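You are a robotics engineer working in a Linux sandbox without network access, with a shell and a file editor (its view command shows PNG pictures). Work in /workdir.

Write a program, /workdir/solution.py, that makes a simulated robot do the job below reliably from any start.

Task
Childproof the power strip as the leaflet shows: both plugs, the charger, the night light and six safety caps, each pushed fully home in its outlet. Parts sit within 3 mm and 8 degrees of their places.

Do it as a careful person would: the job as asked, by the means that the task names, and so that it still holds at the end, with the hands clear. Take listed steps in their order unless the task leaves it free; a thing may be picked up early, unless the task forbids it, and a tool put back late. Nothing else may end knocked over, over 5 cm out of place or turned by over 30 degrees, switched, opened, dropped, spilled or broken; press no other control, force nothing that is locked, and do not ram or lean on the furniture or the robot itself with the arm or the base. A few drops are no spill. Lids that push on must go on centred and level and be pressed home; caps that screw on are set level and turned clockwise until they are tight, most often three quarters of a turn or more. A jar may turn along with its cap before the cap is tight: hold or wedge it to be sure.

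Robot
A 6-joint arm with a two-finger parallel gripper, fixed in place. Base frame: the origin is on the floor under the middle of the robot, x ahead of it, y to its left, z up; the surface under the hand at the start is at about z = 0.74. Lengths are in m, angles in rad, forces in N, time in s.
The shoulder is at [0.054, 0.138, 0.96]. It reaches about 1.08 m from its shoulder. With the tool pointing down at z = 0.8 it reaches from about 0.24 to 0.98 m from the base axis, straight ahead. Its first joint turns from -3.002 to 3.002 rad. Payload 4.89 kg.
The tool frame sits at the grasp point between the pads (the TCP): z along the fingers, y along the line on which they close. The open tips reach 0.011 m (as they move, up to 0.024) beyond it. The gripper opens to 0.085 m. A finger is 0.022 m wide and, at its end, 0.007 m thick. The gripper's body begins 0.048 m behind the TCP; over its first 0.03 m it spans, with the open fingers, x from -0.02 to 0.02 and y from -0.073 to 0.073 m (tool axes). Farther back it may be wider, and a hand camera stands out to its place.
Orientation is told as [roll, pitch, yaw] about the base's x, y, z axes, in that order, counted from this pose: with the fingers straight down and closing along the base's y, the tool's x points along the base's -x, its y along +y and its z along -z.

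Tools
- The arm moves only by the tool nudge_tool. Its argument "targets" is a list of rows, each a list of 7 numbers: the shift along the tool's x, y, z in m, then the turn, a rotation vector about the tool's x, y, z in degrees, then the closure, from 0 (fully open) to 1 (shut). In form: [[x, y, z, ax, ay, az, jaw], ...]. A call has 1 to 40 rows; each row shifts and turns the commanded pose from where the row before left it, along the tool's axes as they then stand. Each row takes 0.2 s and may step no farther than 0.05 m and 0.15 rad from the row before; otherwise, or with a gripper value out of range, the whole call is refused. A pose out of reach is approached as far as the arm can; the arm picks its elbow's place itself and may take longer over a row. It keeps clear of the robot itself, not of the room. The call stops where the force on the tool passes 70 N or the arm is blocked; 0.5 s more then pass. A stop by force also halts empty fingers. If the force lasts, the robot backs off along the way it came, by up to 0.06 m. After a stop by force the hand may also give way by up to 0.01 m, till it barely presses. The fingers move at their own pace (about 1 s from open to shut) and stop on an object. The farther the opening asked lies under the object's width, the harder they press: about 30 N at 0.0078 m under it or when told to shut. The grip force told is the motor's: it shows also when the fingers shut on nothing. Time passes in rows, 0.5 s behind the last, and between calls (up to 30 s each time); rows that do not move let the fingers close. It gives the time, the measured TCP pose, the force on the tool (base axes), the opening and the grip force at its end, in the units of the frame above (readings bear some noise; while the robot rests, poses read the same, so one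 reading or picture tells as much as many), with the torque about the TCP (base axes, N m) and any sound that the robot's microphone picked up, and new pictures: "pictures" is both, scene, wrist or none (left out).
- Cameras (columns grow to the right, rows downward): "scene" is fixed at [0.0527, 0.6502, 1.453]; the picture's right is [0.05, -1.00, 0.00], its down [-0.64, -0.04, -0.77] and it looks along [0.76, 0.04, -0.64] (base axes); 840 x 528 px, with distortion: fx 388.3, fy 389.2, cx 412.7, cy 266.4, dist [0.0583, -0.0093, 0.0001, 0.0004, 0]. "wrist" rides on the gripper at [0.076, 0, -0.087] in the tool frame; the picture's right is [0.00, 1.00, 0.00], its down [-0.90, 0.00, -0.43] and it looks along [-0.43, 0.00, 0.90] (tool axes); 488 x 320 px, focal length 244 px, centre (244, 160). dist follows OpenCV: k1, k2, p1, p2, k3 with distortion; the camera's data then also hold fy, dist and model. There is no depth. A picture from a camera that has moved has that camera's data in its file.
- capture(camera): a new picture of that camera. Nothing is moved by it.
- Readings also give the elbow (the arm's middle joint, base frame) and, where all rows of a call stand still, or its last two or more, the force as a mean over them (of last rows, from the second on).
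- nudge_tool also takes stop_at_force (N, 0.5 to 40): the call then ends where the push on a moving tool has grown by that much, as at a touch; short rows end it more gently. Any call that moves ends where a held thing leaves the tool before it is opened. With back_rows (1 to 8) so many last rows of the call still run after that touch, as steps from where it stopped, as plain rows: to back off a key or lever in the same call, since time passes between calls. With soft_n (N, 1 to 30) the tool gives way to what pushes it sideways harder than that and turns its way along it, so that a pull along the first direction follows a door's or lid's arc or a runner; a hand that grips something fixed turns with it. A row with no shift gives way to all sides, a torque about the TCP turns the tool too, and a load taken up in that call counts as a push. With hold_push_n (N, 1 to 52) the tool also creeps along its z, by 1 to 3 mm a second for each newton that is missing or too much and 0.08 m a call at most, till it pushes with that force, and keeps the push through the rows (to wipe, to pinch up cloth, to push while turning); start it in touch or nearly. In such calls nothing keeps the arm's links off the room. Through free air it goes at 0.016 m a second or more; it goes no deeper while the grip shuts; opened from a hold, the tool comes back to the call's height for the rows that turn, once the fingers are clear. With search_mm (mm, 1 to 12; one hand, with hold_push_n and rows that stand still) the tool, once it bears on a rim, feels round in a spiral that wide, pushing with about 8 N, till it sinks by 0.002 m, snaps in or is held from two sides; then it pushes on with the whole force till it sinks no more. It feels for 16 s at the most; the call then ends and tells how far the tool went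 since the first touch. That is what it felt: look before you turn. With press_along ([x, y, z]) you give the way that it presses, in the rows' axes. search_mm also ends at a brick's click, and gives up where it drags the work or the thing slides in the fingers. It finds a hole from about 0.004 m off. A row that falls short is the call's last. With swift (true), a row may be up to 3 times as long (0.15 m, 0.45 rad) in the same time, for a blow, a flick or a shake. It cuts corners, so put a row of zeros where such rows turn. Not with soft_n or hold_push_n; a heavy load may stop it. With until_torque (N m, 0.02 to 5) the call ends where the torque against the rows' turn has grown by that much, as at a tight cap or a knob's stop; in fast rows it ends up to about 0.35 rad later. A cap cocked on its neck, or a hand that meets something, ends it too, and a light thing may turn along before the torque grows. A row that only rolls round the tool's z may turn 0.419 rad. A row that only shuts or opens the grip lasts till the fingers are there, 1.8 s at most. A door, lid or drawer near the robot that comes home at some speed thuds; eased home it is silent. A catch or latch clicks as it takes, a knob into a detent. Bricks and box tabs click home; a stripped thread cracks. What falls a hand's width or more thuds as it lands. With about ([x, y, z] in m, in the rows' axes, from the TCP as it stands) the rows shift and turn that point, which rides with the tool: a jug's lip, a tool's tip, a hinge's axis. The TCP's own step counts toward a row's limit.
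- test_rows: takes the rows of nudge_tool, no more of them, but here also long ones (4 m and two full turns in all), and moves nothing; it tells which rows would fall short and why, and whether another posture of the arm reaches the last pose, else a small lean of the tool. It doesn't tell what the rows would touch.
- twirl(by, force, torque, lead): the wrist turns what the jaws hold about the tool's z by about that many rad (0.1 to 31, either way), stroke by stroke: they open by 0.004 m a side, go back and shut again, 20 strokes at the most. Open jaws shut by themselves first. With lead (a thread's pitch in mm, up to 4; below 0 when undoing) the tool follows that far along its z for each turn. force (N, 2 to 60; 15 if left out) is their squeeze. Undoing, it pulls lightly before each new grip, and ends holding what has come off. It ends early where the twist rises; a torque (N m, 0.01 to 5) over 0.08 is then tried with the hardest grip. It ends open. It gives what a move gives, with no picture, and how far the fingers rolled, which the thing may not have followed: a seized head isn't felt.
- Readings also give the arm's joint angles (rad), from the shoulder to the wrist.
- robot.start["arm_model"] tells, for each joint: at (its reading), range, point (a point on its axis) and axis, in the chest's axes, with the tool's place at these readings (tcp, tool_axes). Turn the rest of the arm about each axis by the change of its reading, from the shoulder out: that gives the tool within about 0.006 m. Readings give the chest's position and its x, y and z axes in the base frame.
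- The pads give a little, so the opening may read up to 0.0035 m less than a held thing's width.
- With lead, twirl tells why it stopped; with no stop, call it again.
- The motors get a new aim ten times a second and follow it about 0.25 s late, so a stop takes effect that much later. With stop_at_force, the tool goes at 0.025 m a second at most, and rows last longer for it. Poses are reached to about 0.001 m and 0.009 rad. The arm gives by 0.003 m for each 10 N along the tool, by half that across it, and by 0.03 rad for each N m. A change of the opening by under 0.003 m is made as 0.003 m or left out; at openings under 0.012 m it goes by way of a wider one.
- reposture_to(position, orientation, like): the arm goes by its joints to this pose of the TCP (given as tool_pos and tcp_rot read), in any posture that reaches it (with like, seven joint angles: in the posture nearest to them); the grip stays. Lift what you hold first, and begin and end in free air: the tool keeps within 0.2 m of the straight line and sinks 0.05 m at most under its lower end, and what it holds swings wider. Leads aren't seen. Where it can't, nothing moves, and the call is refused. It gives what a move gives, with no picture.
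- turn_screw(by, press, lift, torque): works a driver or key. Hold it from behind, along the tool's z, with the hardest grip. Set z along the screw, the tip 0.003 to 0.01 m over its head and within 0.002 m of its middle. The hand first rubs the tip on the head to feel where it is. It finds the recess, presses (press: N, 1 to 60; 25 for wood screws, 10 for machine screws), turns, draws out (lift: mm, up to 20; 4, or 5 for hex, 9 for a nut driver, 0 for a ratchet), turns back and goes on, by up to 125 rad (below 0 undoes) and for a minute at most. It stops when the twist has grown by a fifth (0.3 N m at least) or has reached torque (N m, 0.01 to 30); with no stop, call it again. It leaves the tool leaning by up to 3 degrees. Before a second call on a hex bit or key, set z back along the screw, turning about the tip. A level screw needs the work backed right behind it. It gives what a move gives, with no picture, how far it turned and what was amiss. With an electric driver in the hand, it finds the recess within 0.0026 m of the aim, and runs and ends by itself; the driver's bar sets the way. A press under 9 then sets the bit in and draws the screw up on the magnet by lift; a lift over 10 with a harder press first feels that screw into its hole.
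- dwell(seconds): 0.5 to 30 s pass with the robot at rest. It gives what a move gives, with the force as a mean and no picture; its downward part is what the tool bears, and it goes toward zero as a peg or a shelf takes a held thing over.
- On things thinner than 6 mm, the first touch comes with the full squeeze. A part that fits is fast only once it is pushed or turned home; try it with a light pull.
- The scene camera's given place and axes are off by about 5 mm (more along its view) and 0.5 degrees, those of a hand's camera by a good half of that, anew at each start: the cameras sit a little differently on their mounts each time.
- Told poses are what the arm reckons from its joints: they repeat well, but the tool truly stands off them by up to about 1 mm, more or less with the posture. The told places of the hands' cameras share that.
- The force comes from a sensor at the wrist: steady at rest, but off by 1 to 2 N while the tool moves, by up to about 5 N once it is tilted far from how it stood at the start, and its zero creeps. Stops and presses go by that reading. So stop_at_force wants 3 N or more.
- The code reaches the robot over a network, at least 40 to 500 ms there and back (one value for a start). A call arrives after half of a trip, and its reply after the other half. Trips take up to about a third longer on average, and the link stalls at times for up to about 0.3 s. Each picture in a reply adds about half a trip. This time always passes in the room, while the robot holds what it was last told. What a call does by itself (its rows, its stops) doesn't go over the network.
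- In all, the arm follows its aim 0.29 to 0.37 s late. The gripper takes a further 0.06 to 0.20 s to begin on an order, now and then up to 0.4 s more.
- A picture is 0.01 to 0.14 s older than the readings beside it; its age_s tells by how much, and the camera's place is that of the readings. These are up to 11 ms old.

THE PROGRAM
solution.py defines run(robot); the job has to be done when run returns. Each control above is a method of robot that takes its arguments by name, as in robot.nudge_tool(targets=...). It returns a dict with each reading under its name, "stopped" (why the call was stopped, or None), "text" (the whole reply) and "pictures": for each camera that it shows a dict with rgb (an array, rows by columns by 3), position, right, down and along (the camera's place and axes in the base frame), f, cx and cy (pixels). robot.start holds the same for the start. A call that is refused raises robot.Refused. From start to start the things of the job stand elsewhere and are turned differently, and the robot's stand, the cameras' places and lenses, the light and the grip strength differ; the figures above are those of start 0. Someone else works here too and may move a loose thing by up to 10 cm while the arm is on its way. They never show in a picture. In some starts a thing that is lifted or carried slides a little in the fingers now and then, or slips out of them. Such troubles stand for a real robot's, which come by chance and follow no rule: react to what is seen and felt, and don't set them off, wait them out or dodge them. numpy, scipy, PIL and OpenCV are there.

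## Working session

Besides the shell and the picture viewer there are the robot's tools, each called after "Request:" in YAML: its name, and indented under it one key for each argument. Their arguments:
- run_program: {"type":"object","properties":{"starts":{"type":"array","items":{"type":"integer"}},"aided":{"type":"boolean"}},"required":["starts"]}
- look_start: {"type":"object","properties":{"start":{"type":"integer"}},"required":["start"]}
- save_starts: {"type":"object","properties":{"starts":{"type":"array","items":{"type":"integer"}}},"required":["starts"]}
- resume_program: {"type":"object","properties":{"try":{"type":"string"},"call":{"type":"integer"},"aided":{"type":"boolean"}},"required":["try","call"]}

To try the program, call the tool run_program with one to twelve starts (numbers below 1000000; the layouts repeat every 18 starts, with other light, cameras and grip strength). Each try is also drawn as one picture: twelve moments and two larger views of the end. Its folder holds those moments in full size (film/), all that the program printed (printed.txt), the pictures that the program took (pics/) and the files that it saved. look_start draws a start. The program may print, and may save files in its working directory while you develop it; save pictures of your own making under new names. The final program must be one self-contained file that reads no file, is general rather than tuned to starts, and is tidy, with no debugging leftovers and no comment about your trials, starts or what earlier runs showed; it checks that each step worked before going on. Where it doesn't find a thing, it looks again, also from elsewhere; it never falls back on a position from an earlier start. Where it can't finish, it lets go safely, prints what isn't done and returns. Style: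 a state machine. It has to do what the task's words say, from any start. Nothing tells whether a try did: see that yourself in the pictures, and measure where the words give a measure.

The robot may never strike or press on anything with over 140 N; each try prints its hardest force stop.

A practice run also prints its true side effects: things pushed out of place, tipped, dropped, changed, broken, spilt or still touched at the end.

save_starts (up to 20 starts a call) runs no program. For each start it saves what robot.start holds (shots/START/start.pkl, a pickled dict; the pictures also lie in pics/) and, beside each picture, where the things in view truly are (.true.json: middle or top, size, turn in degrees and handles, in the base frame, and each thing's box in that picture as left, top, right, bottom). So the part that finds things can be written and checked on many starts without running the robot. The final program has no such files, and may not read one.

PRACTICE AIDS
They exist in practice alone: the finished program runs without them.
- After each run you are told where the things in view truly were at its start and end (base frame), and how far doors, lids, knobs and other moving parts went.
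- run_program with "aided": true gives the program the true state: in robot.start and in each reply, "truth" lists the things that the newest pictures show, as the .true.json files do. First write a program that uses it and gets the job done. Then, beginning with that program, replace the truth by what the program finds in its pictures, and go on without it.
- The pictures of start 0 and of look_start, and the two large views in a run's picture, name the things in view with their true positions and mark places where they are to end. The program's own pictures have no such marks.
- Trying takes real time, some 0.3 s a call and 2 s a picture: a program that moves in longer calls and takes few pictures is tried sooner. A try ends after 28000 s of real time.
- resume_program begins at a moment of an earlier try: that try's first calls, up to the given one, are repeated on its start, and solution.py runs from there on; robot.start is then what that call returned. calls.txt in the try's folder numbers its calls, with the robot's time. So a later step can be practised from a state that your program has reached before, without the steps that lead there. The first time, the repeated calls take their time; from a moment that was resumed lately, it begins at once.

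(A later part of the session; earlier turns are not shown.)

```bash
cd /workdir && cat src/f_arm.py src/h_world.py
```

```text
# ------------------------------------------------------------------------------------------------ the arm

class Trouble(Exception):
    """A step didn't go as planned."""


class Arm:
    """The robot's controls in terms of poses."""
    OPEN = 0.085

    def __init__(self, robot):
        self.robot, self.mount = robot, Mount()
        self.heard = ""
        self.read(robot.start)
        self.aim, self.opening = self.tool, self.OPEN

    def read(self, reply):
        self.tool = pose(Rotation.from_euler("xyz", reply["tcp_rot"]).as_matrix() @ TOOL_DOWN, reply["tool_pos"])
        self.width, self.squeeze = reply["grip_width"], reply["gripper_force"]
        self.stopped = reply.get("stopped")
        self.heard += str(reply.get("heard") or "")

    def follow(self, poses, **options):
        """Go through these poses, or as far as the robot's own stops allow."""
        closure = float(np.clip(1 - self.opening / self.OPEN, 0, 1))
        for first in range(0, len(poses), 40):
            rows = []
            for T in poses[first:first + 40]:
                step = inverse(self.aim) @ T
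                rows.append([*step[:3, 3].tolist(), *(rotvec(step) / DEG).tolist(), closure])
                self.aim = T
            try:
                self.read(self.robot.nudge_tool(targets=rows, **options))
            except self.robot.Refused as refusal:
                self.aim = self.tool
                raise Trouble(f"the robot refused a move: {refusal}")
            if self.stopped or "hold_push_n" in options:
                self.aim = self.tool
                return

    def travel(self, poses):
        """Go through these poses in free air and check that the arm got there."""
        self.follow(poses)
        distance, angle = apart(self.tool, poses[-1])
        if self.stopped or distance > 0.01 or angle > 0.06:
            self.aim = self.tool
            raise Trouble(f"a move fell short: {self.stopped}")

    def shift(self, by, step=0.02):
        self.travel(between(self.aim, shifted(self.aim, by), step))

    def settle(self):
        """Take out what is left between the measured pose and the aim."""
        goal = self.aim
        for _ in range(2):
            shift, spin = goal[:3, 3] - self.tool[:3, 3], rotvec(goal @ inverse(self.tool))
            if np.abs(shift).max() < 0.00065 and np.abs(spin).max() < 0.006:
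                return
            self.follow(between(goal, shifted(turned(goal, spin), shift)))
            self.aim = goal

    def feel_down(self, depth, force):
        """Go down until the hand meets something; tells whether it did."""
        self.follow(between(self.aim, shifted(self.aim, -Z * depth), 0.003), stop_at_force=force)
        return bool(self.stopped)

    def push_down(self, force, rows, **options):
        self.follow([self.aim] * rows, hold_push_n=force, press_along=(-self.aim[2, :3]).tolist(), **options)

    def set_opening(self, opening):
        self.opening = opening
        self.follow([self.aim])

    def picture(self):
        return View(self.robot.capture(camera="wrist")["pictures"]["wrist"], self.mount, self.tool, self.width)

    def scene(self):
        return View(self.robot.capture(camera="scene")["pictures"]["scene"], Mount())


# ---------------------------------------------------------------------------------- the map of the table

LEAFLET = [(("back", 1), "cap"), (("back", 2), "cap"), (("back", 3), "cap"),  # its steps, in their order
           (("front", 0), "cap"), (("front", 2), "cap"), (("front", 3), "cap"),
           (("front", 4), "night light"), (("front", 1), "charger"),
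           (("back", 4), "pink plug"), (("back", 0), "teal plug")]
LEAFLET_SIZE, LEAFLET_LEAN = (0.42, 0.3), 27 * DEG
MAP, CELL = ((-0.8, 0.8), (-0.6, 0.5)), 0.004  # the mapped area, along and across the strip
MARKS = {  # how a kind of part shows from above: its colour, the height of that, and the least share of it round its middle
    "cap": ("white", 0.018, 0.52), "charger": ("black", 0.016, 0.75), "night light": ("yellow", 0.022, 0.45),
    "teal plug": ("teal", 0.011, 0.5), "pink plug": ("pink", 0.011, 0.5)}


@dataclass(eq=False)
class Part:
    """A loose part: its middle and, once it has been looked at closely, its pose."""
    kind: str
    place: np.ndarray
    share: float
    pose: np.ndarray = None
    setbacks: int = 0
    tried: tuple = ()  # the places where it has been set down

    def solids(self):
        if self.pose is not None:
            return [(piece, self.pose) for piece in SHAPES[self.kind]]
        size = {"cap": (46, 46, 36), "charger": (56, 56, 34), "night light": (62, 62, 40)}.get(self.kind, (50, 50, 22))
        return [(Piece((0, 0, 0), size, 10), pose(p=self.place))]


class World:
    """What is known of the table and the things on it."""

    def __init__(self, kinematics, strip):
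        self.kinematics, self.strip = kinematics, strip
        self.loose, self.home = [], {}
        self.walls, self.devices, self.table, self.room = [], [], None, None
        self.things = [(Piece((0, 0, 40), (3000, 3000, 140)), strip), (Piece((0, 320, 120), (900, 400, 300)), strip)]

    @property
    def floor(self):
        return self.strip[2, 3] - STRIP_HEIGHT

    def seat(self, outlet):
        return self.strip @ pose(p=OUTLETS[outlet])

    def fittings(self):
        """The strip's switch and the parts that sit in its outlets."""
        return [(STRIP_SWITCH, self.strip)] + [(piece, self.seat(outlet)) for outlet, kind in self.home.items()
                                               for piece in SHAPES[kind] if piece.centre[2] > 0]

    def space(self, without=None):
        solids = [(piece, self.strip) for piece in [STRIP_BODY] + STRIP_TABS] + self.fittings() + self.things + self.walls
        return Space(self.kinematics, self.floor, solids + [s for part in self.loose if part is not without for s in part.solids()])

    def grid(self, height=0.0):
        return plane_grid(pose(self.frame[:3, :3], [*self.frame[:2, 3], self.floor + height]), *MAP, CELL)

    def cells(self, points):
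        return (apply(inverse(self.frame), points)[..., :2] - np.array(MAP)[:, 0]) / CELL

    def box(self, cells, height, pad=0.0):
        """An upright box round these cells of the grid."""
        points = self.grid()[cells][:, :2].astype(np.float32)
        centre, size, angle = cv2.minAreaRect(points)
        piece = Piece((0, 0, height / MM / 2), np.r_[np.array(size) + CELL + 2 * pad, height] / MM, 2)
        return piece, pose(turn(Z * angle * DEG), [*centre, self.floor])

    def mosaic(self, views, images, unknown, grid, least=1):
        """The mean of the pictures' values at the grid's points, and how far each is seen by the least number of them."""
        total, weight = np.zeros((2, *grid.shape[:2]), np.float32)
        for view, image, mask in zip(views, images, unknown):
            pixels = view.project(grid)
            known = sample((~mask).astype(np.float32), pixels, 0.0)
            total += known * sample(image, pixels)
            weight += known
        return total / np.maximum(weight, least), np.minimum(weight / least, 1)

    def map_table(self, views):
        """Find the table top, the walls that may stand round it, the leaflet and the other large things on it."""
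        self.frame = self.strip
        grid = self.grid()
        wood = [view.colour("wood") * soft((view.colour("level") - 0.55) / 0.1) * ~view.colour("hand") for view in views]
        bare = np.max([sample(image, view.project(grid), 0.0) for view, image in zip(views, wood)], 0) > 0.25
        _, labels, stats, _ = cv2.connectedComponentsWithStats(cv2.morphologyEx(bare.astype(np.uint8), cv2.MORPH_CLOSE, disc(2)))
        top = np.zeros(bare.shape, np.uint8)
        paint(top, np.argwhere(labels == 1 + stats[1:, cv2.CC_STAT_AREA].argmax())[:, ::-1])
        self.table = cv2.erode(top, disc(3), borderValue=0) > 0
        self.room = CELL * cv2.distanceTransform((bare & self.table).astype(np.uint8), cv2.DIST_L2, 5)
        self.walls = self.walls_round(*self.box(top > 0, 1.0))
        self.things, self.devices = self.find_leaflet(~bare & self.table), []
        hidden = [view.colour("hand") | view.cover([STRIP_BODY], self.strip, 2) for view in views]
        for piece, T in self.things:
            hidden = [mask | view.cover([piece], T, 2) for view, mask in zip(views, hidden)]
        holder, devices = [view.colour("blue") for view in views], [1 - image for image in wood]
        for images, height, pad in ((holder, 0.021, 0.0), (devices, 0.11, 0.006)):
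            share, _ = self.mosaic(views, images, hidden, self.grid(0.02))
            cells = cv2.morphologyEx(((share > 0.55) & self.table).astype(np.uint8), cv2.MORPH_CLOSE, disc(2))
            count, labels = cv2.connectedComponents(cv2.morphologyEx(cells, cv2.MORPH_OPEN, disc(6)))
            for cells in (labels == number for number in range(1, count)):
                if cells.sum() * CELL ** 2 > 0.004:
                    piece, T = self.box(cells, height, pad)
                    self.things.append((piece, T))
                    hidden = [mask | view.cover([piece], T, 3) for view, mask in zip(views, hidden)]
                    self.devices += [T[:3, 3]] * (images is devices)

    def walls_round(self, piece, T):
        """A wall is taken to stand at each side of the table but the one that the robot works from."""
        robot, walls = apply(inverse(T), self.kinematics.origin), []
        for axis, sign in itertools.product((0, 1), (-1, 1)):
            if sign * robot[axis] < piece.half[axis] - 0.3:
                out = sign * np.eye(3)[axis]
                walls.append((Piece(out * (piece.half[axis] / MM + 100), 4000 - 3800 * np.abs(out)), T))
        return walls

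    def find_leaflet(self, taken):
        """The leaflet as a thick slab that leans back from the long straight foot which it turns to the robot."""
        width, height = LEAFLET_SIZE
        local, best = plane_grid(np.eye(4), (-0.26, 0.26), (-0.26, 0.26), CELL), (0.6, None)
        for yaw in np.arange(-60, 61) * DEG:
            u, v, _ = np.moveaxis(local @ turn(Z * yaw), -1, 0)
            inside = soft(np.minimum(width / 2 - np.abs(u), np.minimum(v, 0.1 - v)) / CELL)
            rim = soft(np.minimum(width / 2 + 0.02 - np.abs(u), np.minimum(v + 0.02, 0.1 - v)) / CELL) - inside
            (x, y), score = peak(cv2.filter2D(taken.astype(np.float32), -1, inside / inside.sum() - rim / rim.sum()))
            if score > best[0]:
                best = (score, pose(turn(Z * yaw) @ self.frame[:3, :3], self.grid()[0, 0] + CELL * self.frame[:3, :3] @ [x, y, 0]))
        if best[1] is None:
            return []
        slab = Piece((0, 60, height / MM / 2), (width / MM + 12, 124, height / MM + 10))
        return [(slab, best[1] @ pose(turn(-X * LEAFLET_LEAN)))]

    def read_colours(self, view):
        """Mark the pixels where other things may have the parts' colours; on the strip, judge white and black by its grey."""
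        body = view.cover([STRIP_BODY] + STRIP_TABS, self.strip, 1)
        faces = np.any([view.cover([Piece((0, -2.6, 0), (39, 36, 0.5))], self.seat(outlet), 1) for outlet in OUTLETS], 0)
        lettering = view.cover([Piece((162, 0, 0), (36, 110, 0.5))], self.strip)
        below = view.at_height(np.dstack(np.indices(view.shape)[::-1]), self.floor)
        beyond = sample(self.table.astype(np.float32), self.cells(below), 0.0) < 0.5
        view.hidden = beyond | view.colour("hand")
        for piece, T in [thing for thing in self.things if thing[0].half[2] > 0.02]:
            view.hidden |= view.cover([piece], T, 2)
        view.unknown = view.hidden | faces | lettering | np.any([view.cover([piece], T, 2) for piece, T in self.fittings()], 0)
        light, grey = view.colour("light"), view.cover([Piece((18, 0, 0), (320, 116, 0.5))], self.strip) & ~view.unknown
        if grey.sum() > 50:
            ratio = light / np.median(light[grey])
            view.maps["white"][body] = (view.colour("plain") * soft((ratio - 1.25) / 0.15))[body]
            view.maps["black"][body] = soft((0.6 - ratio) / 0.1)[body]

    def support(self, points, reach=0.0):
        """The height of the top that a part at these points would lie on."""
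        height = np.full(np.shape(points)[:-1], self.floor)
        for piece, T in [(STRIP_BODY, self.strip)] + [thing for thing in self.things if thing[0].half[2] < 0.02]:
            over = np.all(np.abs(apply(inverse(T), points) - piece.centre)[..., :2] < piece.half[:2] + reach, -1)
            height[over] = apply(T, piece.centre)[2] + piece.half[2]
        return height

    def spot_parts(self, views, around=None):
        """Renew the list of loose parts in the area that these pictures show, or in the part of it round a point.

        Near by, a glare can look like a cap, so there a part has to show in two pictures.
        """
        for view in views:
            self.read_colours(view)
        ground = self.grid()
        ground[..., 2] = self.support(ground)
        area = self.table if around is None else np.linalg.norm(ground - around, axis=2) < 0.15
        found, kept = [], []
        for kind, (colour, height, least) in MARKS.items():
            grid = ground + Z * height
            images, unknown = [view.colour(colour) for view in views], [view.blind(colour) for view in views]
            share, known = self.mosaic(views, images, unknown, grid, 1 if around is None else 2)
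            share, known = (cv2.GaussianBlur(image, (0, 0), 0.008 / CELL) for image in (share, known * area))
            unseen = [part for part in self.loose if part.kind == kind and sample(known, self.cells([[part.place]])) < 0.9]
            for cell in map(tuple, np.argwhere(area & (share > 0.6 * least) & (share == cv2.dilate(share, disc(6))))):
                near = (np.linalg.norm(grid - grid[cell], axis=2) < 0.02) * np.maximum(share - 0.5 * share[cell], 0)
                new = Part(kind, np.tensordot(near, grid, 2) / near.sum(), share[cell])
                old = next((part for part in self.loose if part.kind == kind and np.linalg.norm((new.place - part.place)[:2]) < 0.022), new)
                if old.pose is None and old not in unseen:
                    old.place, old.share = new.place, max(new.share, (old.share + new.share) / 2)
                found += [old] * int(old is not new or new.share > least)
            found += unseen
        vacancies = [kind for outlet, kind in LEAFLET if outlet not in self.home]
        for part in sorted(found, key=lambda part: (part.kind != "night light", 0.05 * part.setbacks - part.share)):
            if part.kind in vacancies and all(np.linalg.norm(part.place - other.place) > (0.037 if other.kind == "night light" else 0.02)
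                                              for other in kept):
                vacancies.remove(part.kind)
                kept.append(part)
        self.loose = kept
```

```bash
cd /workdir && cat src/d_view.py src/e_fit.py
```

```text
# ---------------------------------------------------------------------------------------------- pictures

def soft(x):
    return np.clip(0.5 + x, 0, 1)


def disc(radius):
    return cv2.getStructuringElement(cv2.MORPH_ELLIPSE, (2 * radius + 1, 2 * radius + 1))


def sample(image, pixels, outside=None):
    pixels = np.asarray(pixels, np.float32)
    border = cv2.BORDER_REPLICATE if outside is None else cv2.BORDER_CONSTANT
    return cv2.remap(image, pixels[..., 0], pixels[..., 1], cv2.INTER_LINEAR, borderMode=border, borderValue=outside or 0)


def paint(mask, pixels, value=1):
    hull = cv2.convexHull(np.clip(pixels * 8, -3e4, 3e4).astype(np.int32))
    cv2.fillConvexPoly(mask, hull, value, cv2.LINE_8, 3)


@dataclass
class Mount:
    """What is learnt about a camera: its error on its mount and its colour cast."""
    error: np.ndarray = field(default_factory=lambda: np.eye(4))
    gain: np.ndarray = field(default_factory=lambda: np.ones(3, np.float32))


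class View:
    """A picture with its camera; for the hand camera also the tool's pose and opening."""

    def __init__(self, picture, mount, tool=None, width=None):
        self.raw, self.mount, self.tool, self.width = np.asarray(picture["rgb"]), mount, tool, width
        axes = np.array([picture["right"], picture["down"], picture["along"]]).T
        self.told = pose(Rotation.from_matrix(axes).as_matrix(), picture["position"])
        self.focal = np.array([picture["f"], picture.get("fy", picture["f"])])
        self.centre = np.array([picture["cx"], picture["cy"]]) - 0.5
        self.lens = np.asarray(picture.get("dist", (0, 0)))[:2]
        self.shape = self.raw.shape[:2]
        self.refresh()

    def refresh(self):
        self.pose = self.told @ self.mount.error
        self.eye = self.pose[:3, 3]
        self.rgb = self.raw.astype(np.float32) * self.mount.gain
        self.maps, self.hidden, self.unknown = None, np.zeros(self.shape, bool), np.zeros(self.shape, bool)

    def blind(self, colour):
        """The pixels where this colour doesn't tell of a loose part."""
        return self.unknown if colour in ("white", "black") else self.hidden

    def project(self, points, camera=None):
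        camera = self.pose if camera is None else camera
        c = (np.asarray(points) - camera[:3, 3]) @ camera[:3, :3]
        n = c[..., :2] / np.maximum(c[..., 2:], 1e-3)
        r2 = np.minimum(np.sum(n * n, -1, keepdims=True), 2.5)
        return n * (1 + self.lens[0] * r2 + self.lens[1] * r2 * r2) * self.focal + self.centre

    def rays(self, pixels):
        seen = n = (np.asarray(pixels, float) - self.centre) / self.focal
        for _ in range(4):
            r2 = np.sum(n * n, -1, keepdims=True)
            n = seen / (1 + self.lens[0] * r2 + self.lens[1] * r2 * r2)
        return unit(np.concatenate([n, np.ones_like(n[..., :1])], -1) @ self.pose[:3, :3].T)

    def at_height(self, pixels, z):
        d = self.rays(pixels)
        return self.eye + d * (z - self.eye[2]) / np.minimum(d[..., 2:], -1e-3)

    def scale(self, point):
        """Pixels for each metre at this point."""
        return self.focal[0] / max((point - self.eye) @ self.pose[:3, 2], 1e-3)

    def contains(self, pixels, margin=0):
        return np.all((pixels >= margin) & (pixels <= np.array(self.shape[::-1]) - 1 - margin), -1)

    def cover(self, pieces, T, grow=0):
        """The pixels that these pieces take up."""
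        mask = np.zeros(self.shape, np.uint8)
        for piece in pieces:
            points = apply(T, piece.skin)
            depth = (points - self.eye) @ self.pose[:3, 2]
            near = depth < 0.01
            if near.all():
                continue
            if near.any():
                s = ((depth[~near, None] - 0.01) / (depth[~near, None] - depth[near]))[..., None]
                cut = points[~near, None] * (1 - s) + points[near] * s
                points = np.vstack([points[~near], cut.reshape(-1, 3)])
            paint(mask, self.project(points))
        return (cv2.dilate(mask, disc(grow)) if grow else mask) > 0

    def colour(self, name):
        """For each pixel, from 0 to 1, how well it has the named colour."""
        if self.maps is None:
            rgb = cv2.GaussianBlur(self.rgb, (0, 0), 0.7)
            red, green, blue = np.moveaxis(np.log(rgb + 6), -1, 0)
            a, b, light = red - green, green - blue, rgb.mean(2)
            wood = soft((a + b - 0.36) / 0.1) * soft((0.48 - a) / 0.1) * soft((0.72 - b) / 0.1) * soft((a - 0.05) / 0.1)
            wood *= soft((b - 0.12) / 0.1)
            small = cv2.resize(np.dstack([wood * light, wood]), None, fx=0.125, fy=0.125, interpolation=cv2.INTER_AREA)
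            near, far = (cv2.GaussianBlur(small, (0, 0), s) for s in (3, 15))
            level = near + 0.05 * far + np.float32([1e-3 * np.median(light), 1e-3])
            level = light / cv2.resize(level[..., 0] / level[..., 1], self.shape[::-1])
            plain = soft((0.33 - a - b) / 0.1) * soft((0.25 - np.abs(a)) / 0.1) * soft((0.28 - np.abs(b)) / 0.1)
            yellow = soft((b - 0.78) / 0.2)
            self.maps = {
                "wood": wood * soft((level - 0.3) / 0.1), "plain": plain, "light": light, "level": level,
                "white": plain * soft((level - 0.66) / 0.15),
                "black": np.maximum(plain * soft((0.85 - level) / 0.15), soft((0.4 - level) / 0.1) * soft((0.45 - np.abs(a)) / 0.1)),
                "yellow": yellow * soft((0.36 - a) / 0.1), "brass": soft((b - 0.66) / 0.2),
                "teal": soft((-a - 0.35) / 0.3) * soft((b + 0.2) / 0.1),
                "blue": soft((-a - 0.25) / 0.2) * soft((-b - 0.22) / 0.1),
                "pink": soft((a - b - 0.4) / 0.3) * soft((0.02 - b) / 0.1),
                "red": soft((a - 0.7) / 0.2) * soft((b + 0.1) / 0.1),
                "hand": self.cover(finger_pieces(self.width), self.tool, 3) if self.tool is not None else np.zeros(self.shape, bool)}
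        return self.maps[name]


def plane_grid(frame, u_range, v_range, step):
    """Points on the frame's xy plane; rows run along v and columns along u."""
    u, v = np.meshgrid(np.arange(u_range[0], u_range[1] + step / 2, step), np.arange(v_range[0], v_range[1] + step / 2, step))
    return apply(frame, np.stack([u, v, 0 * u], -1))


def peak(score):
    """Column, row (between pixels) and height of a score map's highest point."""
    _, best, _, (x, y) = cv2.minMaxLoc(score)
    if not (0 < x < score.shape[1] - 1 and 0 < y < score.shape[0] - 1):
        return np.array([x, y], float), 0.0
    offset = [(a - c) / (2 * (a - 2 * b + c) - 1e-9) for a, b, c in (score[y, x - 1:x + 2], score[y - 1:y + 2, x])]
    return np.array([x, y]) + offset, best


# -------------------------------------------------------------------------------------------- the strip
# Its frame lies on its top: x (u) points along it to the switch and y (v) across it to the back row.

STRIP_HEIGHT = 0.032
STRIP_BODY = Piece((18, 0, -16), (324, 120, 32), 3)
STRIP_SWITCH = Piece((161, 0, 2), (22, 30, 6))
STRIP_TABS = [Piece((u, 0, -29), (24, 24, 6)) for u in (-154, 190)]
OUTLETS = {(row, column): np.array([(column - 2) * 0.056, v, 0.0])
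           for row, v in (("front", -0.029), ("back", 0.029)) for column in range(5)}
FACE = Piece((0, -2.6, 0), (36.3, 33.5, 16), 8)
HOLES = [Piece((-6.35, 0, 0), (2.6, 7.7, 2)), Piece((6.35, 0, 0), (2.6, 7.7, 2)), Piece((0, -11.9, 0), (4.7, 4.7, 4.7), 2.35)]


def outlet_pattern(points, pixel):
    """The brightness of an empty outlet at these points of its own frame."""
    face = soft(-FACE.distance(points) / pixel)
    hole = np.max([soft(-h.distance(points) / pixel) for h in HOLES], 0)
    return (0.48 + 0.52 * face - 0.9 * hole).astype(np.float32)


def find_strip(view, top, around=(0.4, 0.0), span=1.0):
    """The strip's frame from one picture, by its ten white faces and its red switch; None if it isn't there."""
    step = 0.004
    grid = plane_grid(pose(p=(*around[:2], top)), (-span, span), (-span, span), step)
    pixels = view.project(grid)
    bright = np.log(view.colour("light") + 10).astype(np.float32)
    flat = sample(bright, pixels)
    plain = sample(view.colour("plain"), pixels, 0.0)
    local = plane_grid(np.eye(4), (-0.152, 0.152), (-0.152, 0.152), step)
    best = (0.5, None)
    for yaw in np.arange(0, 180, 3) * DEG:
        p = local @ turn(Z * yaw)
        body = ((np.abs(p[..., 0]) < 0.14) & (np.abs(p[..., 1]) < 0.056)).astype(np.float32)
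        cell = np.stack([(p[..., 0] + 0.028) % 0.056 - 0.028, np.abs(p[..., 1]) - 0.029 - 0.0026, p[..., 2]], -1)
        pattern = soft(-FACE.distance(cell) / step).astype(np.float32)
        pattern = (pattern - (pattern * body).sum() / body.sum()) * body
        mean, square, share = (cv2.filter2D(image, -1, body / body.sum()) for image in (flat, flat * flat, plain))
        score = cv2.filter2D(flat, -1, pattern / np.sqrt((pattern ** 2).sum() * body.sum()))
        score *= soft((share - 0.7) / 0.3) / np.sqrt(np.maximum(square - mean * mean, 0) + 0.01)
        (x, y), height = peak(score)
        if height > best[0]:
            best = (height, pose(turn(Z * yaw), grid[0, 0] + step * np.array([x, y, 0])))
    if best[1] is None:
        return None
    ends = [turned(best[1], Z * a) for a in (0, np.pi)]
    red = [sample(view.colour("red"), view.project(plane_grid(T, (0.14, 0.185), (-0.025, 0.025), 0.002)), 0.0).mean() for T in ends]
    if max(red) < 0.03:
        return None
    frame = ends[int(np.argmax(red))]
    return shifted(frame, 0.0026 * frame[:3, 1])


def find_outlet(view, strip, place, reach):
    """Where the picture shows this outlet's middle, and how like an empty outlet it looks there (to 1)."""
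    frame, step = strip @ pose(p=place), 0.0005
    inner = plane_grid(np.eye(4), (-0.022, 0.022), (-0.0235, 0.0185), step)
    own = view.project(apply(frame, inner[::6, ::6]))
    if not view.contains(own, 2).all() or sample(view.colour("hand").astype(np.float32), own).any():
        return None, 0.0
    pixels = view.project(plane_grid(frame, (-0.022 - reach, 0.022 + reach), (-0.0235 - reach, 0.0185 + reach), step))
    pattern = cv2.GaussianBlur(outlet_pattern(inner, step), (0, 0), 0.7 / view.scale(frame[:3, 3]) / step)
    shift, score = peak(cv2.matchTemplate(sample(view.rgb.mean(2), pixels), pattern, cv2.TM_CCOEFF_NORMED))
    return view.project(apply(frame, [*(shift * step - reach), 0])), score


def outlet_sightings(views, strip, reach):
    found = [(view, place, *find_outlet(view, strip, place, reach)) for view in views for place in OUTLETS.values()]
    return [(view, place, pixel) for view, place, pixel, score in found if score > 0.8]


def calibrate(views, strip, mount, top, doubt):
    """Fit the strip's frame and the hand camera's mount to the outlets seen; gives the frame and the misfit in pixels.

    The strip's top is known to lie at the height top, give or take doubt.
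    """
    misfit = np.inf
    for reach in (0.02, 0.004):
        seen = outlet_sightings(views, strip, reach)
        if len(seen) < 6:
            return strip, np.inf

        def unpack(x, start=strip):
            return pose(turn(x[3:6]), x[:3]), shifted(turned(start, Z * x[9]), x[6:9])

        def residual(x, seen=seen):
            error, frame = unpack(x)
            off = [view.project(apply(frame, place), view.told @ error) - pixel for view, place, pixel in seen]
            return np.r_[np.ravel(off), x[:3] / 0.008, x[3:6] / 0.012, np.full(9, (frame[2, 3] - top) / doubt / 3)]

        first = np.r_[mount.error[:3, 3], rotvec(mount.error), np.zeros(4)]
        fit = least_squares(residual, first, loss="soft_l1", f_scale=0.7, x_scale=0.001)
        mount.error, strip = unpack(fit.x)
        misfit = np.sqrt(np.mean(fit.fun[:2 * len(seen)] ** 2))
        for view in views:
            view.refresh()
    return strip, misfit


def balance_white(views, strip, mount):
    """Take the camera's colour cast from the outlets' faces."""
    spots = apply(strip, [place + [u, 0.008, 0] for place in OUTLETS.values() for u in (-0.012, 0, 0.012)])
    colours = []
    for view in views:
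        pixels = view.project(spots)
        colours += list(sample(view.raw, pixels[None])[0][view.contains(pixels, 2)])
    red, green, blue = np.median(np.array(colours) / np.mean(colours, 1, keepdims=True).clip(1), 0)
    mount.gain = np.float32([1.02 / red, 1.005 / green, 0.975 / blue])


# ------------------------------------------------------------------------------------ fitting a part

DARK_RIM = 0.00045  # a glossy black edge mirrors its background, so it looks this much smaller


def outline(view, pieces, T, spacing=2.5):
    """Points on the part's visible outline, their outward normals in the picture and their pieces' numbers."""
    eye = apply(inverse(T), view.eye)
    points, normals, owners = [], [], []
    for number, piece in enumerate(pieces):
        if not piece.sharp:
            continue
        pixels = view.project(apply(T, piece.core))
        hull = cv2.convexHull(pixels.astype(np.float32), returnPoints=False)[:, 0]
        a, b = piece.core[hull], piece.core[np.roll(hull, -1)]
        out = unit(np.cross(a - eye, b - eye))
        out *= np.sign(np.sum(out * (a - piece.centre), 1, keepdims=True))
        counts = (np.linalg.norm(pixels[hull] - pixels[np.roll(hull, -1)], axis=1) / spacing).astype(int)
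        side = np.repeat(np.arange(len(hull)), counts)
        s = np.concatenate([(np.arange(n) + 0.5) / max(n, 1) for n in counts])[:, None]
        p, n = a[side] * (1 - s) + b[side] * s, out[side]
        if piece.radius > 0.002:
            p, n = np.vstack([p, a]), np.vstack([n, unit(out + np.roll(out, 1, 0))])
        p = p + (piece.radius - (DARK_RIM if piece.colour == "black" else 0)) * n
        seen = np.ones(len(p), bool)
        for other in pieces:
            if other is not piece:
                seen &= ~other.blocks(eye, p) & (other.distance(p) > -0.0002)
        points.append(p[seen])
        normals.append(n[seen])
        owners.append(np.full(seen.sum(), number))
    points, normals, owners = np.vstack(points), np.vstack(normals), np.concatenate(owners)
    world = apply(T, points)
    pixels = view.project(world)
    normals = unit(view.project(apply(T, points + 0.0002 * normals)) - pixels)
    seen = view.contains(pixels, 4)
    if view.tool is not None:
        to_tool = inverse(view.tool)
        for piece in finger_pieces(view.width):
            seen &= ~piece.blocks(apply(to_tool, view.eye), apply(to_tool, world))
    return points[seen], normals[seen], owners[seen]


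def find_edges(view, pieces, T, reach):
    """Outline points with the pixels where the picture shows them, and which of them were found."""
    points, normals, owners = outline(view, pieces, T)
    pixels = view.project(apply(T, points))
    if len(points) == 0:
        return points, normals, pixels, np.zeros(0, bool)
    offsets = np.arange(-2 * reach - 6, 2 * reach + 7) / 2
    lines = pixels[:, None] + offsets[:, None] * normals[:, None]
    rgb = sample(view.rgb, lines)
    own = np.zeros(lines.shape[:2], np.float32)
    free = sample(view.unknown.astype(np.float32), (pixels + 2 * normals)[None])[0] < 0.5
    free |= pieces[0].colour not in ("white", "black")
    for number in set(owners):
        rows, colour = owners == number, pieces[number].colour
        own[rows] = sample(view.colour(colour), lines[rows])
        beyond = apply(inverse(T), view.eye + 2 * view.rays(pixels[rows] + 1.5 * normals[rows]))
        for other in pieces:
            if other.colour == colour and other is not pieces[number]:
                free[rows] &= ~other.blocks(apply(inverse(T), view.eye), beyond)
    step = np.linalg.norm(rgb[:, 8:-4] - rgb[:, 4:-8], axis=2)
    leaves = np.maximum(own[:, 2:-10], own[:, 4:-8]) - np.minimum(own[:, 10:-2], own[:, 12:])
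    score = step * np.clip(leaves, 0, 1) * np.exp(-0.5 * (offsets[6:-6] / reach) ** 2)
    best, rows = score.argmax(1), np.arange(len(points))
    near = best[:, None] + 6 + np.arange(-4, 5)
    profile = rgb[rows[:, None], near]
    contrast = profile[:, :2].mean(1) - profile[:, -2:].mean(1)
    inside = np.einsum("ijk,ik->ij", profile - profile[:, -2:].mean(1, keepdims=True), contrast)
    inside = np.clip(inside / np.maximum(np.sum(contrast ** 2, 1, keepdims=True), 1), 0, 1)
    offset = offsets[best + 6] + 0.5 * (inside.sum(1) - 4.5)
    found = score[rows, best] > 10
    return points[free], normals[free], (pixels + offset[:, None] * normals)[free], found[free]


def stiffness(axes, shift, spin):
    """A prior on a pose: how far it may shift along, and turn about, the three axes (columns)."""
    K = np.zeros((6, 6))
    K[:3, :3], K[3:, 3:] = (axes / shift).T, (axes / spin).T
    return K


def refine(views, pieces, T, prior, K, reaches=(6, 4, 2, 2)):
    """Pull the pose onto the edges in the pictures; also gives the share of the outline that then fits."""
    middle, share = pieces[0].centre, 0.0
    for reach in reaches:
        edges = [find_edges(view, pieces, T, reach) for view in views]
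        for _ in range(3):
            pivot = apply(T, middle)
            rows, errors = [], []
            for view, (points, normals, pixels, found) in zip(views, edges):
                world, n = apply(T, points[found]), normals[found]
                c = (world - view.eye) @ view.pose[:3, :3]
                slope = np.c_[n, -np.sum(n * c[:, :2], 1) / c[:, 2]] * view.focal[0] / c[:, 2:] @ view.pose[:3, :3].T
                rows.append(np.c_[slope, np.cross(world - pivot, slope)])
                errors.append(np.sum(n * (pixels[found] - view.project(world)), 1))
            J, e = np.vstack(rows), np.concatenate(errors)
            w = 0.7 / np.sqrt(1 + (e / (0.3 * reach)) ** 2)
            back = np.r_[apply(prior, middle) - pivot, rotvec(prior[:3, :3] @ T[:3, :3].T)]
            move = np.linalg.lstsq(np.vstack([J * w[:, None], K]), np.r_[e * w, K @ back], rcond=None)[0]
            T = shifted(turned(T, move[3:], pivot), move[:3])
        share = np.sum(np.exp(-0.5 * (e / 0.9) ** 2)) / max(sum(len(found) for *_, found in edges), 12)
    return T, share


class Patch:
    """The part of a picture round a point, for comparing a part's silhouette with the colours there."""

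    def __init__(self, view, pieces, point):
        self.view, self.pieces = view, pieces
        half = int(min(0.05 * view.scale(point), 130))
        self.corner = np.round(view.project(point)).astype(int) - half
        rows, columns = np.mgrid[:2 * half, :2 * half]
        pixels = np.dstack([columns, rows]) + self.corner
        self.colours = list(dict.fromkeys(piece.colour for piece in pieces))
        self.gain = [sample(np.float32(~view.blind(c)) * (2 * view.colour(c) - (0.6 if c == "brass" else 1)), pixels, 0.0)
                     for c in self.colours]
        self.area = (0.03 * view.scale(point)) ** 2

    def match(self, T):
        """Pixels of the right colour under the silhouette less those of a wrong one, as a share of a part's usual area."""
        mask = np.zeros(self.gain[0].shape, np.uint8)
        for piece in sorted(self.pieces, key=lambda p: -np.linalg.norm(apply(T, p.centre) - self.view.eye)):
            paint(mask, self.view.project(apply(T, piece.skin)) - self.corner, 1 + self.colours.index(piece.colour))
        return sum(gain[mask == 1 + i].sum() * (3 if c == "brass" else 1)
                   for i, (c, gain) in enumerate(zip(self.colours, self.gain))) / self.area


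def level_prior(shift, spin, lift=0.001, tilt=0.01):
    return stiffness(np.eye(3), [shift, shift, lift], [tilt, tilt, spin])


def recognise(views, kind, place, levels):
    """The pose of a part seen near this place, on a top at one of these levels; and how well it fits (to 1)."""
    pieces = SHAPES[kind]
    patches = [Patch(view, pieces, place) for view in views]

    def match(T):
        return np.mean([patch.match(T) for patch in patches])

    guesses = []
    for level, (rest, _) in itertools.product(levels, rests_of(kind)):
        ring = [turned(rest, Z * yaw * DEG) for yaw in range(0, 360 if abs(rest[2, 2]) < 0.99 else 180, 12)]
        ring = [shifted(T, np.r_[(place - apply(T, pieces[0].centre))[:2], level]) for T in ring]
        scores = np.array([match(T) for T in ring])
        guesses += [(scores[i], ring[i]) for i in np.flatnonzero((scores >= np.roll(scores, 1)) & (scores >= np.roll(scores, -1)))]
    fits = []
    for _, guess in sorted(guesses, key=lambda guess: -guess[0])[:8]:
        T, share = refine(views, pieces, guess, guess, level_prior(0.01, 0.4), (9, 6, 4, 2))
        fits.append((share + match(T), share, T))
        T, share = refine(views, pieces, T, T, level_prior(0.01, 0.4, 0.01, 0.4), (5, 3, 2, 2))
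        fits.append((share + match(T) - 0.1, share, T))
    _, share, T = max(fits, key=lambda fit: fit[0])
    return T, share
```

```bash
cd /workdir && cat dev/dbg.py dev/h_roll.py dev/rp.py dev/lib.py dev/plantest.py dev/sv.py dev/mont.py; ls runs | tail -30
```

```text
# ---- dev only
import pickle as _pk, time as _t
_NAME={'safety cap':'cap','phone charger':'charger','night light':'night light','baby monitor plug':'teal plug','sound machine plug':'pink plug'}
class _Spy:
    def __init__(s,r): s.r=r; s.start=r.start; s.Refused=r.Refused; s.last=r.start; s.truth=None; s.n=0
    def nudge_tool(s,**k):
        s.last=s.r.nudge_tool(**k); s.n+=1
        if 'hold_push_n' in k or s.last.get('stopped') or s.last.get('heard'):
            j=s.job; x=s.last; T=pose(Rotation.from_euler("xyz", x["tcp_rot"]).as_matrix() @ TOOL_DOWN, x["tool_pos"]); e=''
            if j.outlet and j.world:
                O=inverse(j.world.seat(j.outlet))
                e=('tips '+str((apply(O@T@j.hold,[0,0,-.016])*1000).round(1))) if j.hold is not None else 'fing '+str(((apply(O,lowest_tip(T,x['grip_width']))-Z*top_of(j.kind))*1000).round(1))
            print(f"     #{s.n} F{k.get('hold_push_n')} {e} f{x['contact_force']} w{x['grip_width']*1000:.1f} {x.get('heard') or ''} {(x.get('stopped') or '')[:90]}")
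            if 'search_mm' in k: print('       ',' | '.join(l for l in x['text'].split('\n') if not any(l.startswith(w) for w in('time_s','tool_pos','tcp_rot','contact_force','moment','grip','joint','elbow','chest','truth','stopped')))[:260])
        return s.last
    def capture(s,**k):
        c=s.r.capture(**k); s.n+=1; s.truth=c.get('truth')
        if k['camera']=='wrist': s.pics.append((s.n,s.state,c['pictures']['wrist'],s.job.arm.tool,s.job.arm.width,s.job.hold))
        return c
def _mid(kind,T):
    c=corners_of(kind)
    if kind.endswith('plug'): return apply(T,[0,0,.012])
    return apply(T,(c.max(0)+c.min(0))/2)
def run(robot):
    np.set_printoptions(suppress=True,linewidth=200)
    spy=_Spy(robot); spy.pics=[]; job=Job(spy); spy.job=job
    G=globals(); _L=[]; import builtins; _p0=builtins.print
    def _pr(*a):
        t=' '.join(map(str,a)); _L.append(t.replace('the force on the tool changed by as much as was asked','force').replace('the commanded pos',''))
        if t[0] not in ' [': _p0(f'#{spy.n}',t[:160])
    G['print']=_pr
    def wrapf(name,show):
        f=G[name]
        def g(*a,**k):
            r=f(*a,**k); show(a,r); return r
        G[name]=g
    def s_rec(a,r):
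        e=''
        ts=[t for t in spy.truth or [] if _NAME.get(t['name'])==a[1]]
        if ts:
            m=_mid(a[1],r[0]); t=min(ts,key=lambda t:np.linalg.norm(m-t['centre']))
            e=f"err {((m-t['centre'])*1000).round(1)} yaw {(np.degrees(bearing(r[0][:3,0]))-t['yaw']+90)%180-90:.1f} truetilt {t['tilt']}"
        print(f"   #{spy.n} recognise {a[1]} n{len(a[0])} share {r[1]:.2f} at {r[0][:3,3].round(3)} tilt {np.degrees(np.arccos(min(r[0][2,2],1))):.1f} {e}")
    wrapf('recognise',s_rec)
    f0=G['refine']
    def ref(v,p,T,*a,**k):
        r=f0(v,p,T,*a,**k)
        if spy.state in('pick','carry'): print(f"     #{spy.n} refine {spy.state} share {r[1]:.2f} tips moved {np.linalg.norm(apply(r[0],[0,0,-.016])-apply(T,[0,0,-.016]))*1000:.1f} turn {np.degrees(apart(r[0],T)[1]):.1f}")
        return r
    G['refine']=ref
    wrapf('calibrate',lambda a,r: print('   calib',r[0][:3,3].round(4),round(np.degrees(bearing(r[0][:3,0])),2),round(r[1],2),(a[2].error[:3,3]*1000).round(1),round(a[3],4)))
    for st in State:
        n=st.name.lower()
        if hasattr(job,n):
            def mk(n,f):
                def g():
                    spy.state=n; t0=_t.process_time(); n0=spy.n
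                    try: return f()
                    finally:
                        x=''
                        if n in('plan','regrip') and job.plan_in_hand and job.part.pose is not None:
                            p=job.plan_in_hand; tl=lambda T:np.degrees(np.arccos(np.clip(-(T@p.grip.tool)[2,2],-1,1)))
                            x=f"final {p.final} sq {p.grip.square} w{p.grip.width*1000:.0f} m{p.grip.merit:.2f} tilt {tl(job.part.pose):.0f}>{tl(p.goal):.0f} to {p.goal[:3,3].round(3)}"
                        if n in('pick','regrip'): x+=f"w{job.arm.width*1000:.1f} F{job.arm.squeeze}"
                        if n=='choose': x=f"{job.outlet} {job.part and (job.part.kind,job.part.place.round(3),round(float(job.part.share),2))} loose {len(job.world.loose)}"
                        print(f"[{spy.last['time_s']:.0f}s #{n0}-{spy.n} cpu{_t.process_time()-t0:.1f}] {n} {x}")
                return g
            setattr(job,n,mk(n,getattr(job,n)))
    if 'HOOK' in G: HOOK(job,spy)
    try: job.run()
    finally:
        w=job.world
        _pk.dump(dict(start=robot.start,pics=spy.pics,error=job.arm.mount.error,gain=job.arm.mount.gain,strip=w and w.strip),open('log.pkl','wb'))
        G['print']=_p0
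        open('detail.txt','w').write('\n'.join(_L)+'\n')
        print('SETBACKS',sum(job.setbacks.values()),'stagings',sum('] put_down' in l for l in _L),'snaps',sum(' snap ' in l for l in _L))
ONLY=['night light','charger','pink plug']
def HOOK(job,spy):
    for o,k in LEAFLET:
        if k not in ONLY: job.setbacks[o]=99
    G=globals(); G['MOST_SETBACKS']=0
    job.inspect=lambda: State.DONE
    f0=job.arm.follow
    def snap(tag):
        c=spy.capture(camera='wrist'); t=[x for x in c['truth'] if x['name'].startswith('sound machine plug')]
        T=job.arm.tool
        if t: print('     snap',spy.n,tag,'w',round(job.arm.width*1000,1),'in tool',(apply(inverse(T),t[0]['centre'])*1000).round(1),'z',t[0]['centre'],'yaw',t[0]['yaw'],'tilt',t[0]['tilt'],'tooly',round(np.degrees(bearing(T[:3,1]))))
    def follow(poses,**k):
        if spy.state!='regrip': return f0(poses,**k)
        snap('before')
        for i in range(0,len(poses),4):
            f0(poses[i:i+4],**k); snap('step')
    job.arm.follow=follow
exec(open('/workdir/dev/lib.py').read())
def replay(run):
    log=pickle.load(open(glob.glob(f'/workdir/runs/{run}*/log.pkl')[0],'rb')); m=Mount(log['error'],log['gain'])
    V={n:View(p,m,t,w) for n,st,p,t,w,h in log['pics']}
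    for n,st,p,t,w,h in log['pics']: V[n].state=st; V[n].hold=h
    w=World(Kinematics(log['start']),log['strip']); sv=[v for v in V.values() if v.state=='survey'][-7:]; w.map_table(sv); w.spot_parts(sv)
    return log,V,w
def tint(v,c):
    im=v.raw.copy()//2; im[...,1]+=(v.colour(c)*127).astype(np.uint8); im[...,2]+=(v.unknown*100).astype(np.uint8); return im
import glob, pickle, sys, time, json, os
for _f in sorted(glob.glob('/workdir/src/[a-y]_*.py')): exec(compile(open(_f).read(),_f,'exec'))
np.set_printoptions(precision=4,suppress=True,linewidth=200)
def tool_of(r): return pose(Rotation.from_euler('xyz',r['tcp_rot']).as_matrix()@TOOL_DOWN,r['tool_pos'])
def S(s): return pickle.load(open(f'/workdir/shots/{s}/start.pkl','rb'))
def draw(view,pieces,T,half=50,sc=4):
    c=np.round(view.project(apply(T,pieces[0].centre))).astype(int)
    im=cv2.copyMakeBorder(view.raw,400,400,400,400,0); c=np.clip(c,-300,700)
    im=im[c[1]+400-half:c[1]+400+half,c[0]+400-half:c[0]+400+half]
    im=cv2.resize(im,None,fx=sc,fy=sc,interpolation=cv2.INTER_CUBIC)
    allp=[Piece(p.centre/MM,p.half*2/MM,p.radius/MM,p.colour) for p in pieces]
    P,n,o=outline(view,allp,T)
    for q in view.project(apply(T,P)):
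        q=(q-c+half+.5)*sc-.5; cv2.circle(im,tuple(np.round(q).astype(int).tolist()),1,(255,0,0),-1)
    return im
def sheet(ims,cols,out='/tmp/a.png'):
    ims=list(ims)
    while len(ims)%cols: ims.append(np.zeros_like(ims[0]))
    cv2.imwrite(out,np.vstack([np.hstack(ims[i:i+cols]) for i in range(0,len(ims),cols)])[...,::-1])
exec(open('/workdir/dev/sv.py').read())
NAME={'safety cap':'cap','phone charger':'charger','night light':'night light','baby monitor plug':'teal plug','sound machine plug':'pink plug'}
def true_pose(t):
    k=NAME[t['name']]
    if k=='cap':
        if t['tilt']>5: return None
        return pose(turn(Z*t['yaw']*DEG),[*t['centre'][:2],.756])
    R=turn(Z*t['yaw']*DEG)@turn(X*np.pi/2); c=corners_of(k); mid=(c.max(0)+c.min(0))/2
    if k.endswith('plug'): mid=np.array([0,0,.012])
    return pose(R,np.array(t['centre'])-R@mid)
def desc(w,T,g):
    t=T@g.tool; return f"tilt{np.degrees(np.arccos(-t[2,2])):.0f}"
if __name__=='__main__':
  for s in map(int,sys.argv[1:]):
    log,views,strip=survey(s); strip=strip.copy(); strip[2,3]=.772
    w=World(Kinematics(log['start']),strip); w.map_table(views); w.spot_parts(views)
    tr={}
    for p,t,wd,trr in log['views']:
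        for x in trr or []:
            if x['name'] in NAME: tr[tuple(x['centre'])]=x
    out=[]
    for outlet,kind in LEAFLET:
        part=min([p for p in w.loose if p.kind==kind],key=lambda p:np.linalg.norm(p.place-w.seat(outlet)[:3,3])-p.share)
        t=min([x for x in tr.values() if NAME[x['name']]==kind],key=lambda x:np.linalg.norm(part.place-x['centre']))
        part.pose=true_pose(t); T0=part.pose; t0=time.time(); txt=kind[:2]
        if part.pose is None: txt+=' odd'
        else:
          for k in range(4):
            PL=Planner(w,part,outlet,views[0].tool); pl=PL.choose()
            if pl is None: txt+=' NONE'; break
            txt+=f" [{'' if pl.grip.square else 'SKEW '}w{pl.grip.width*1000:.0f} m{pl.grip.merit:.1f} {desc(w,part.pose,pl.grip)[4:]}>{desc(w,pl.goal,pl.grip)[4:]}"+('' if pl.final else f" mv{np.linalg.norm(pl.goal[:3,3]-part.pose[:3,3]):.2f}")+']'
            if pl.final: break
            part.pose=pl.goal; part.place=pl.goal[:3,3]
            if corded(kind): txt+=f"(bend {np.degrees(wrap(bearing(pl.goal[:3,2])-bearing(PL.device-part.place))):.0f} d{np.linalg.norm(PL.device-part.place):.2f} uv{apply(inverse(w.strip),part.place)[:2].round(2)} bl{np.degrees(bearing(-pl.goal[:3,2]))+45:.0f})"
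        ('plug' in kind or 'mv' in txt or 'NONE' in txt) and out.append(txt+(f' {time.time()-t0:.0f}s' if time.time()-t0>2 else ''))
        w.loose.remove(part); w.home[outlet]=kind
    print(s,' '.join(out),flush=True)
exec(open('/workdir/dev/lib.py').read())
def logof(s): return pickle.load(open(glob.glob(f'/workdir/runs/01[01]_start{s}/log.pkl')[0],'rb'))
_c='/workdir/dev/sv.pkl'
_cache=pickle.load(open(_c,'rb')) if os.path.exists(_c) else {}
def survey(s):
    log=logof(s); m=Mount()
    if s in _cache: m.error,m.gain,strip=_cache[s]
    views=[View(p,m,t,w) for p,t,w,tr in log['views']]
    if s not in _cache:
        t0=time.time()
        strip=find_strip(views[0],.772,log['strip'][:3,3],.3)
        strip,mis=calibrate(views,strip,m,.772,.003)
        balance_white(views,strip,m)
        for v in views: v.refresh()
        print(s,len(views),'mis',round(mis,2),strip[:3,3],np.degrees(bearing(strip[:3,0])).round(2),(m.error[:3,3]*1000).round(1),m.gain,round(time.time()-t0,1))
        _cache[s]=(m.error,m.gain,strip); pickle.dump(_cache,open(_c,'wb'))
    return log,views,strip
import sys, cv2, numpy as np
# usage: mont.py out cols scale files...
out,cols,sc=sys.argv[1],int(sys.argv[2]),float(sys.argv[3])
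ims=[]
for f in sys.argv[4:]:
    im=cv2.imread(f); im=cv2.resize(im,None,fx=sc,fy=sc,interpolation=cv2.INTER_CUBIC if sc>1 else cv2.INTER_AREA)
    cv2.putText(im,f.split('/')[-1][:-4],(4,14),0,0.5,(0,255,255),1); ims.append(im)
h=max(i.shape[0] for i in ims); w=max(i.shape[1] for i in ims)
ims=[cv2.copyMakeBorder(i,0,h-i.shape[0],0,w-i.shape[1],0) for i in ims]
while len(ims)%cols: ims.append(np.zeros_like(ims[0]))
cv2.imwrite(out,np.vstack([np.hstack(ims[i:i+cols]) for i in range(0,len(ims),cols)]))
010_start4
010_start5
010_start6
010_start7
010_start8
010_start9
011_start10
011_start11
011_start12
011_start13
011_start14
011_start15
011_start16
011_start17
011_start3
012_start1
013_start1
013_start3
014_start1
014_start14
014_start2
014_start3
015_start1
015_start3
016_start14
016_start19
016_start2
016_start21
016_start23
016_start25
```

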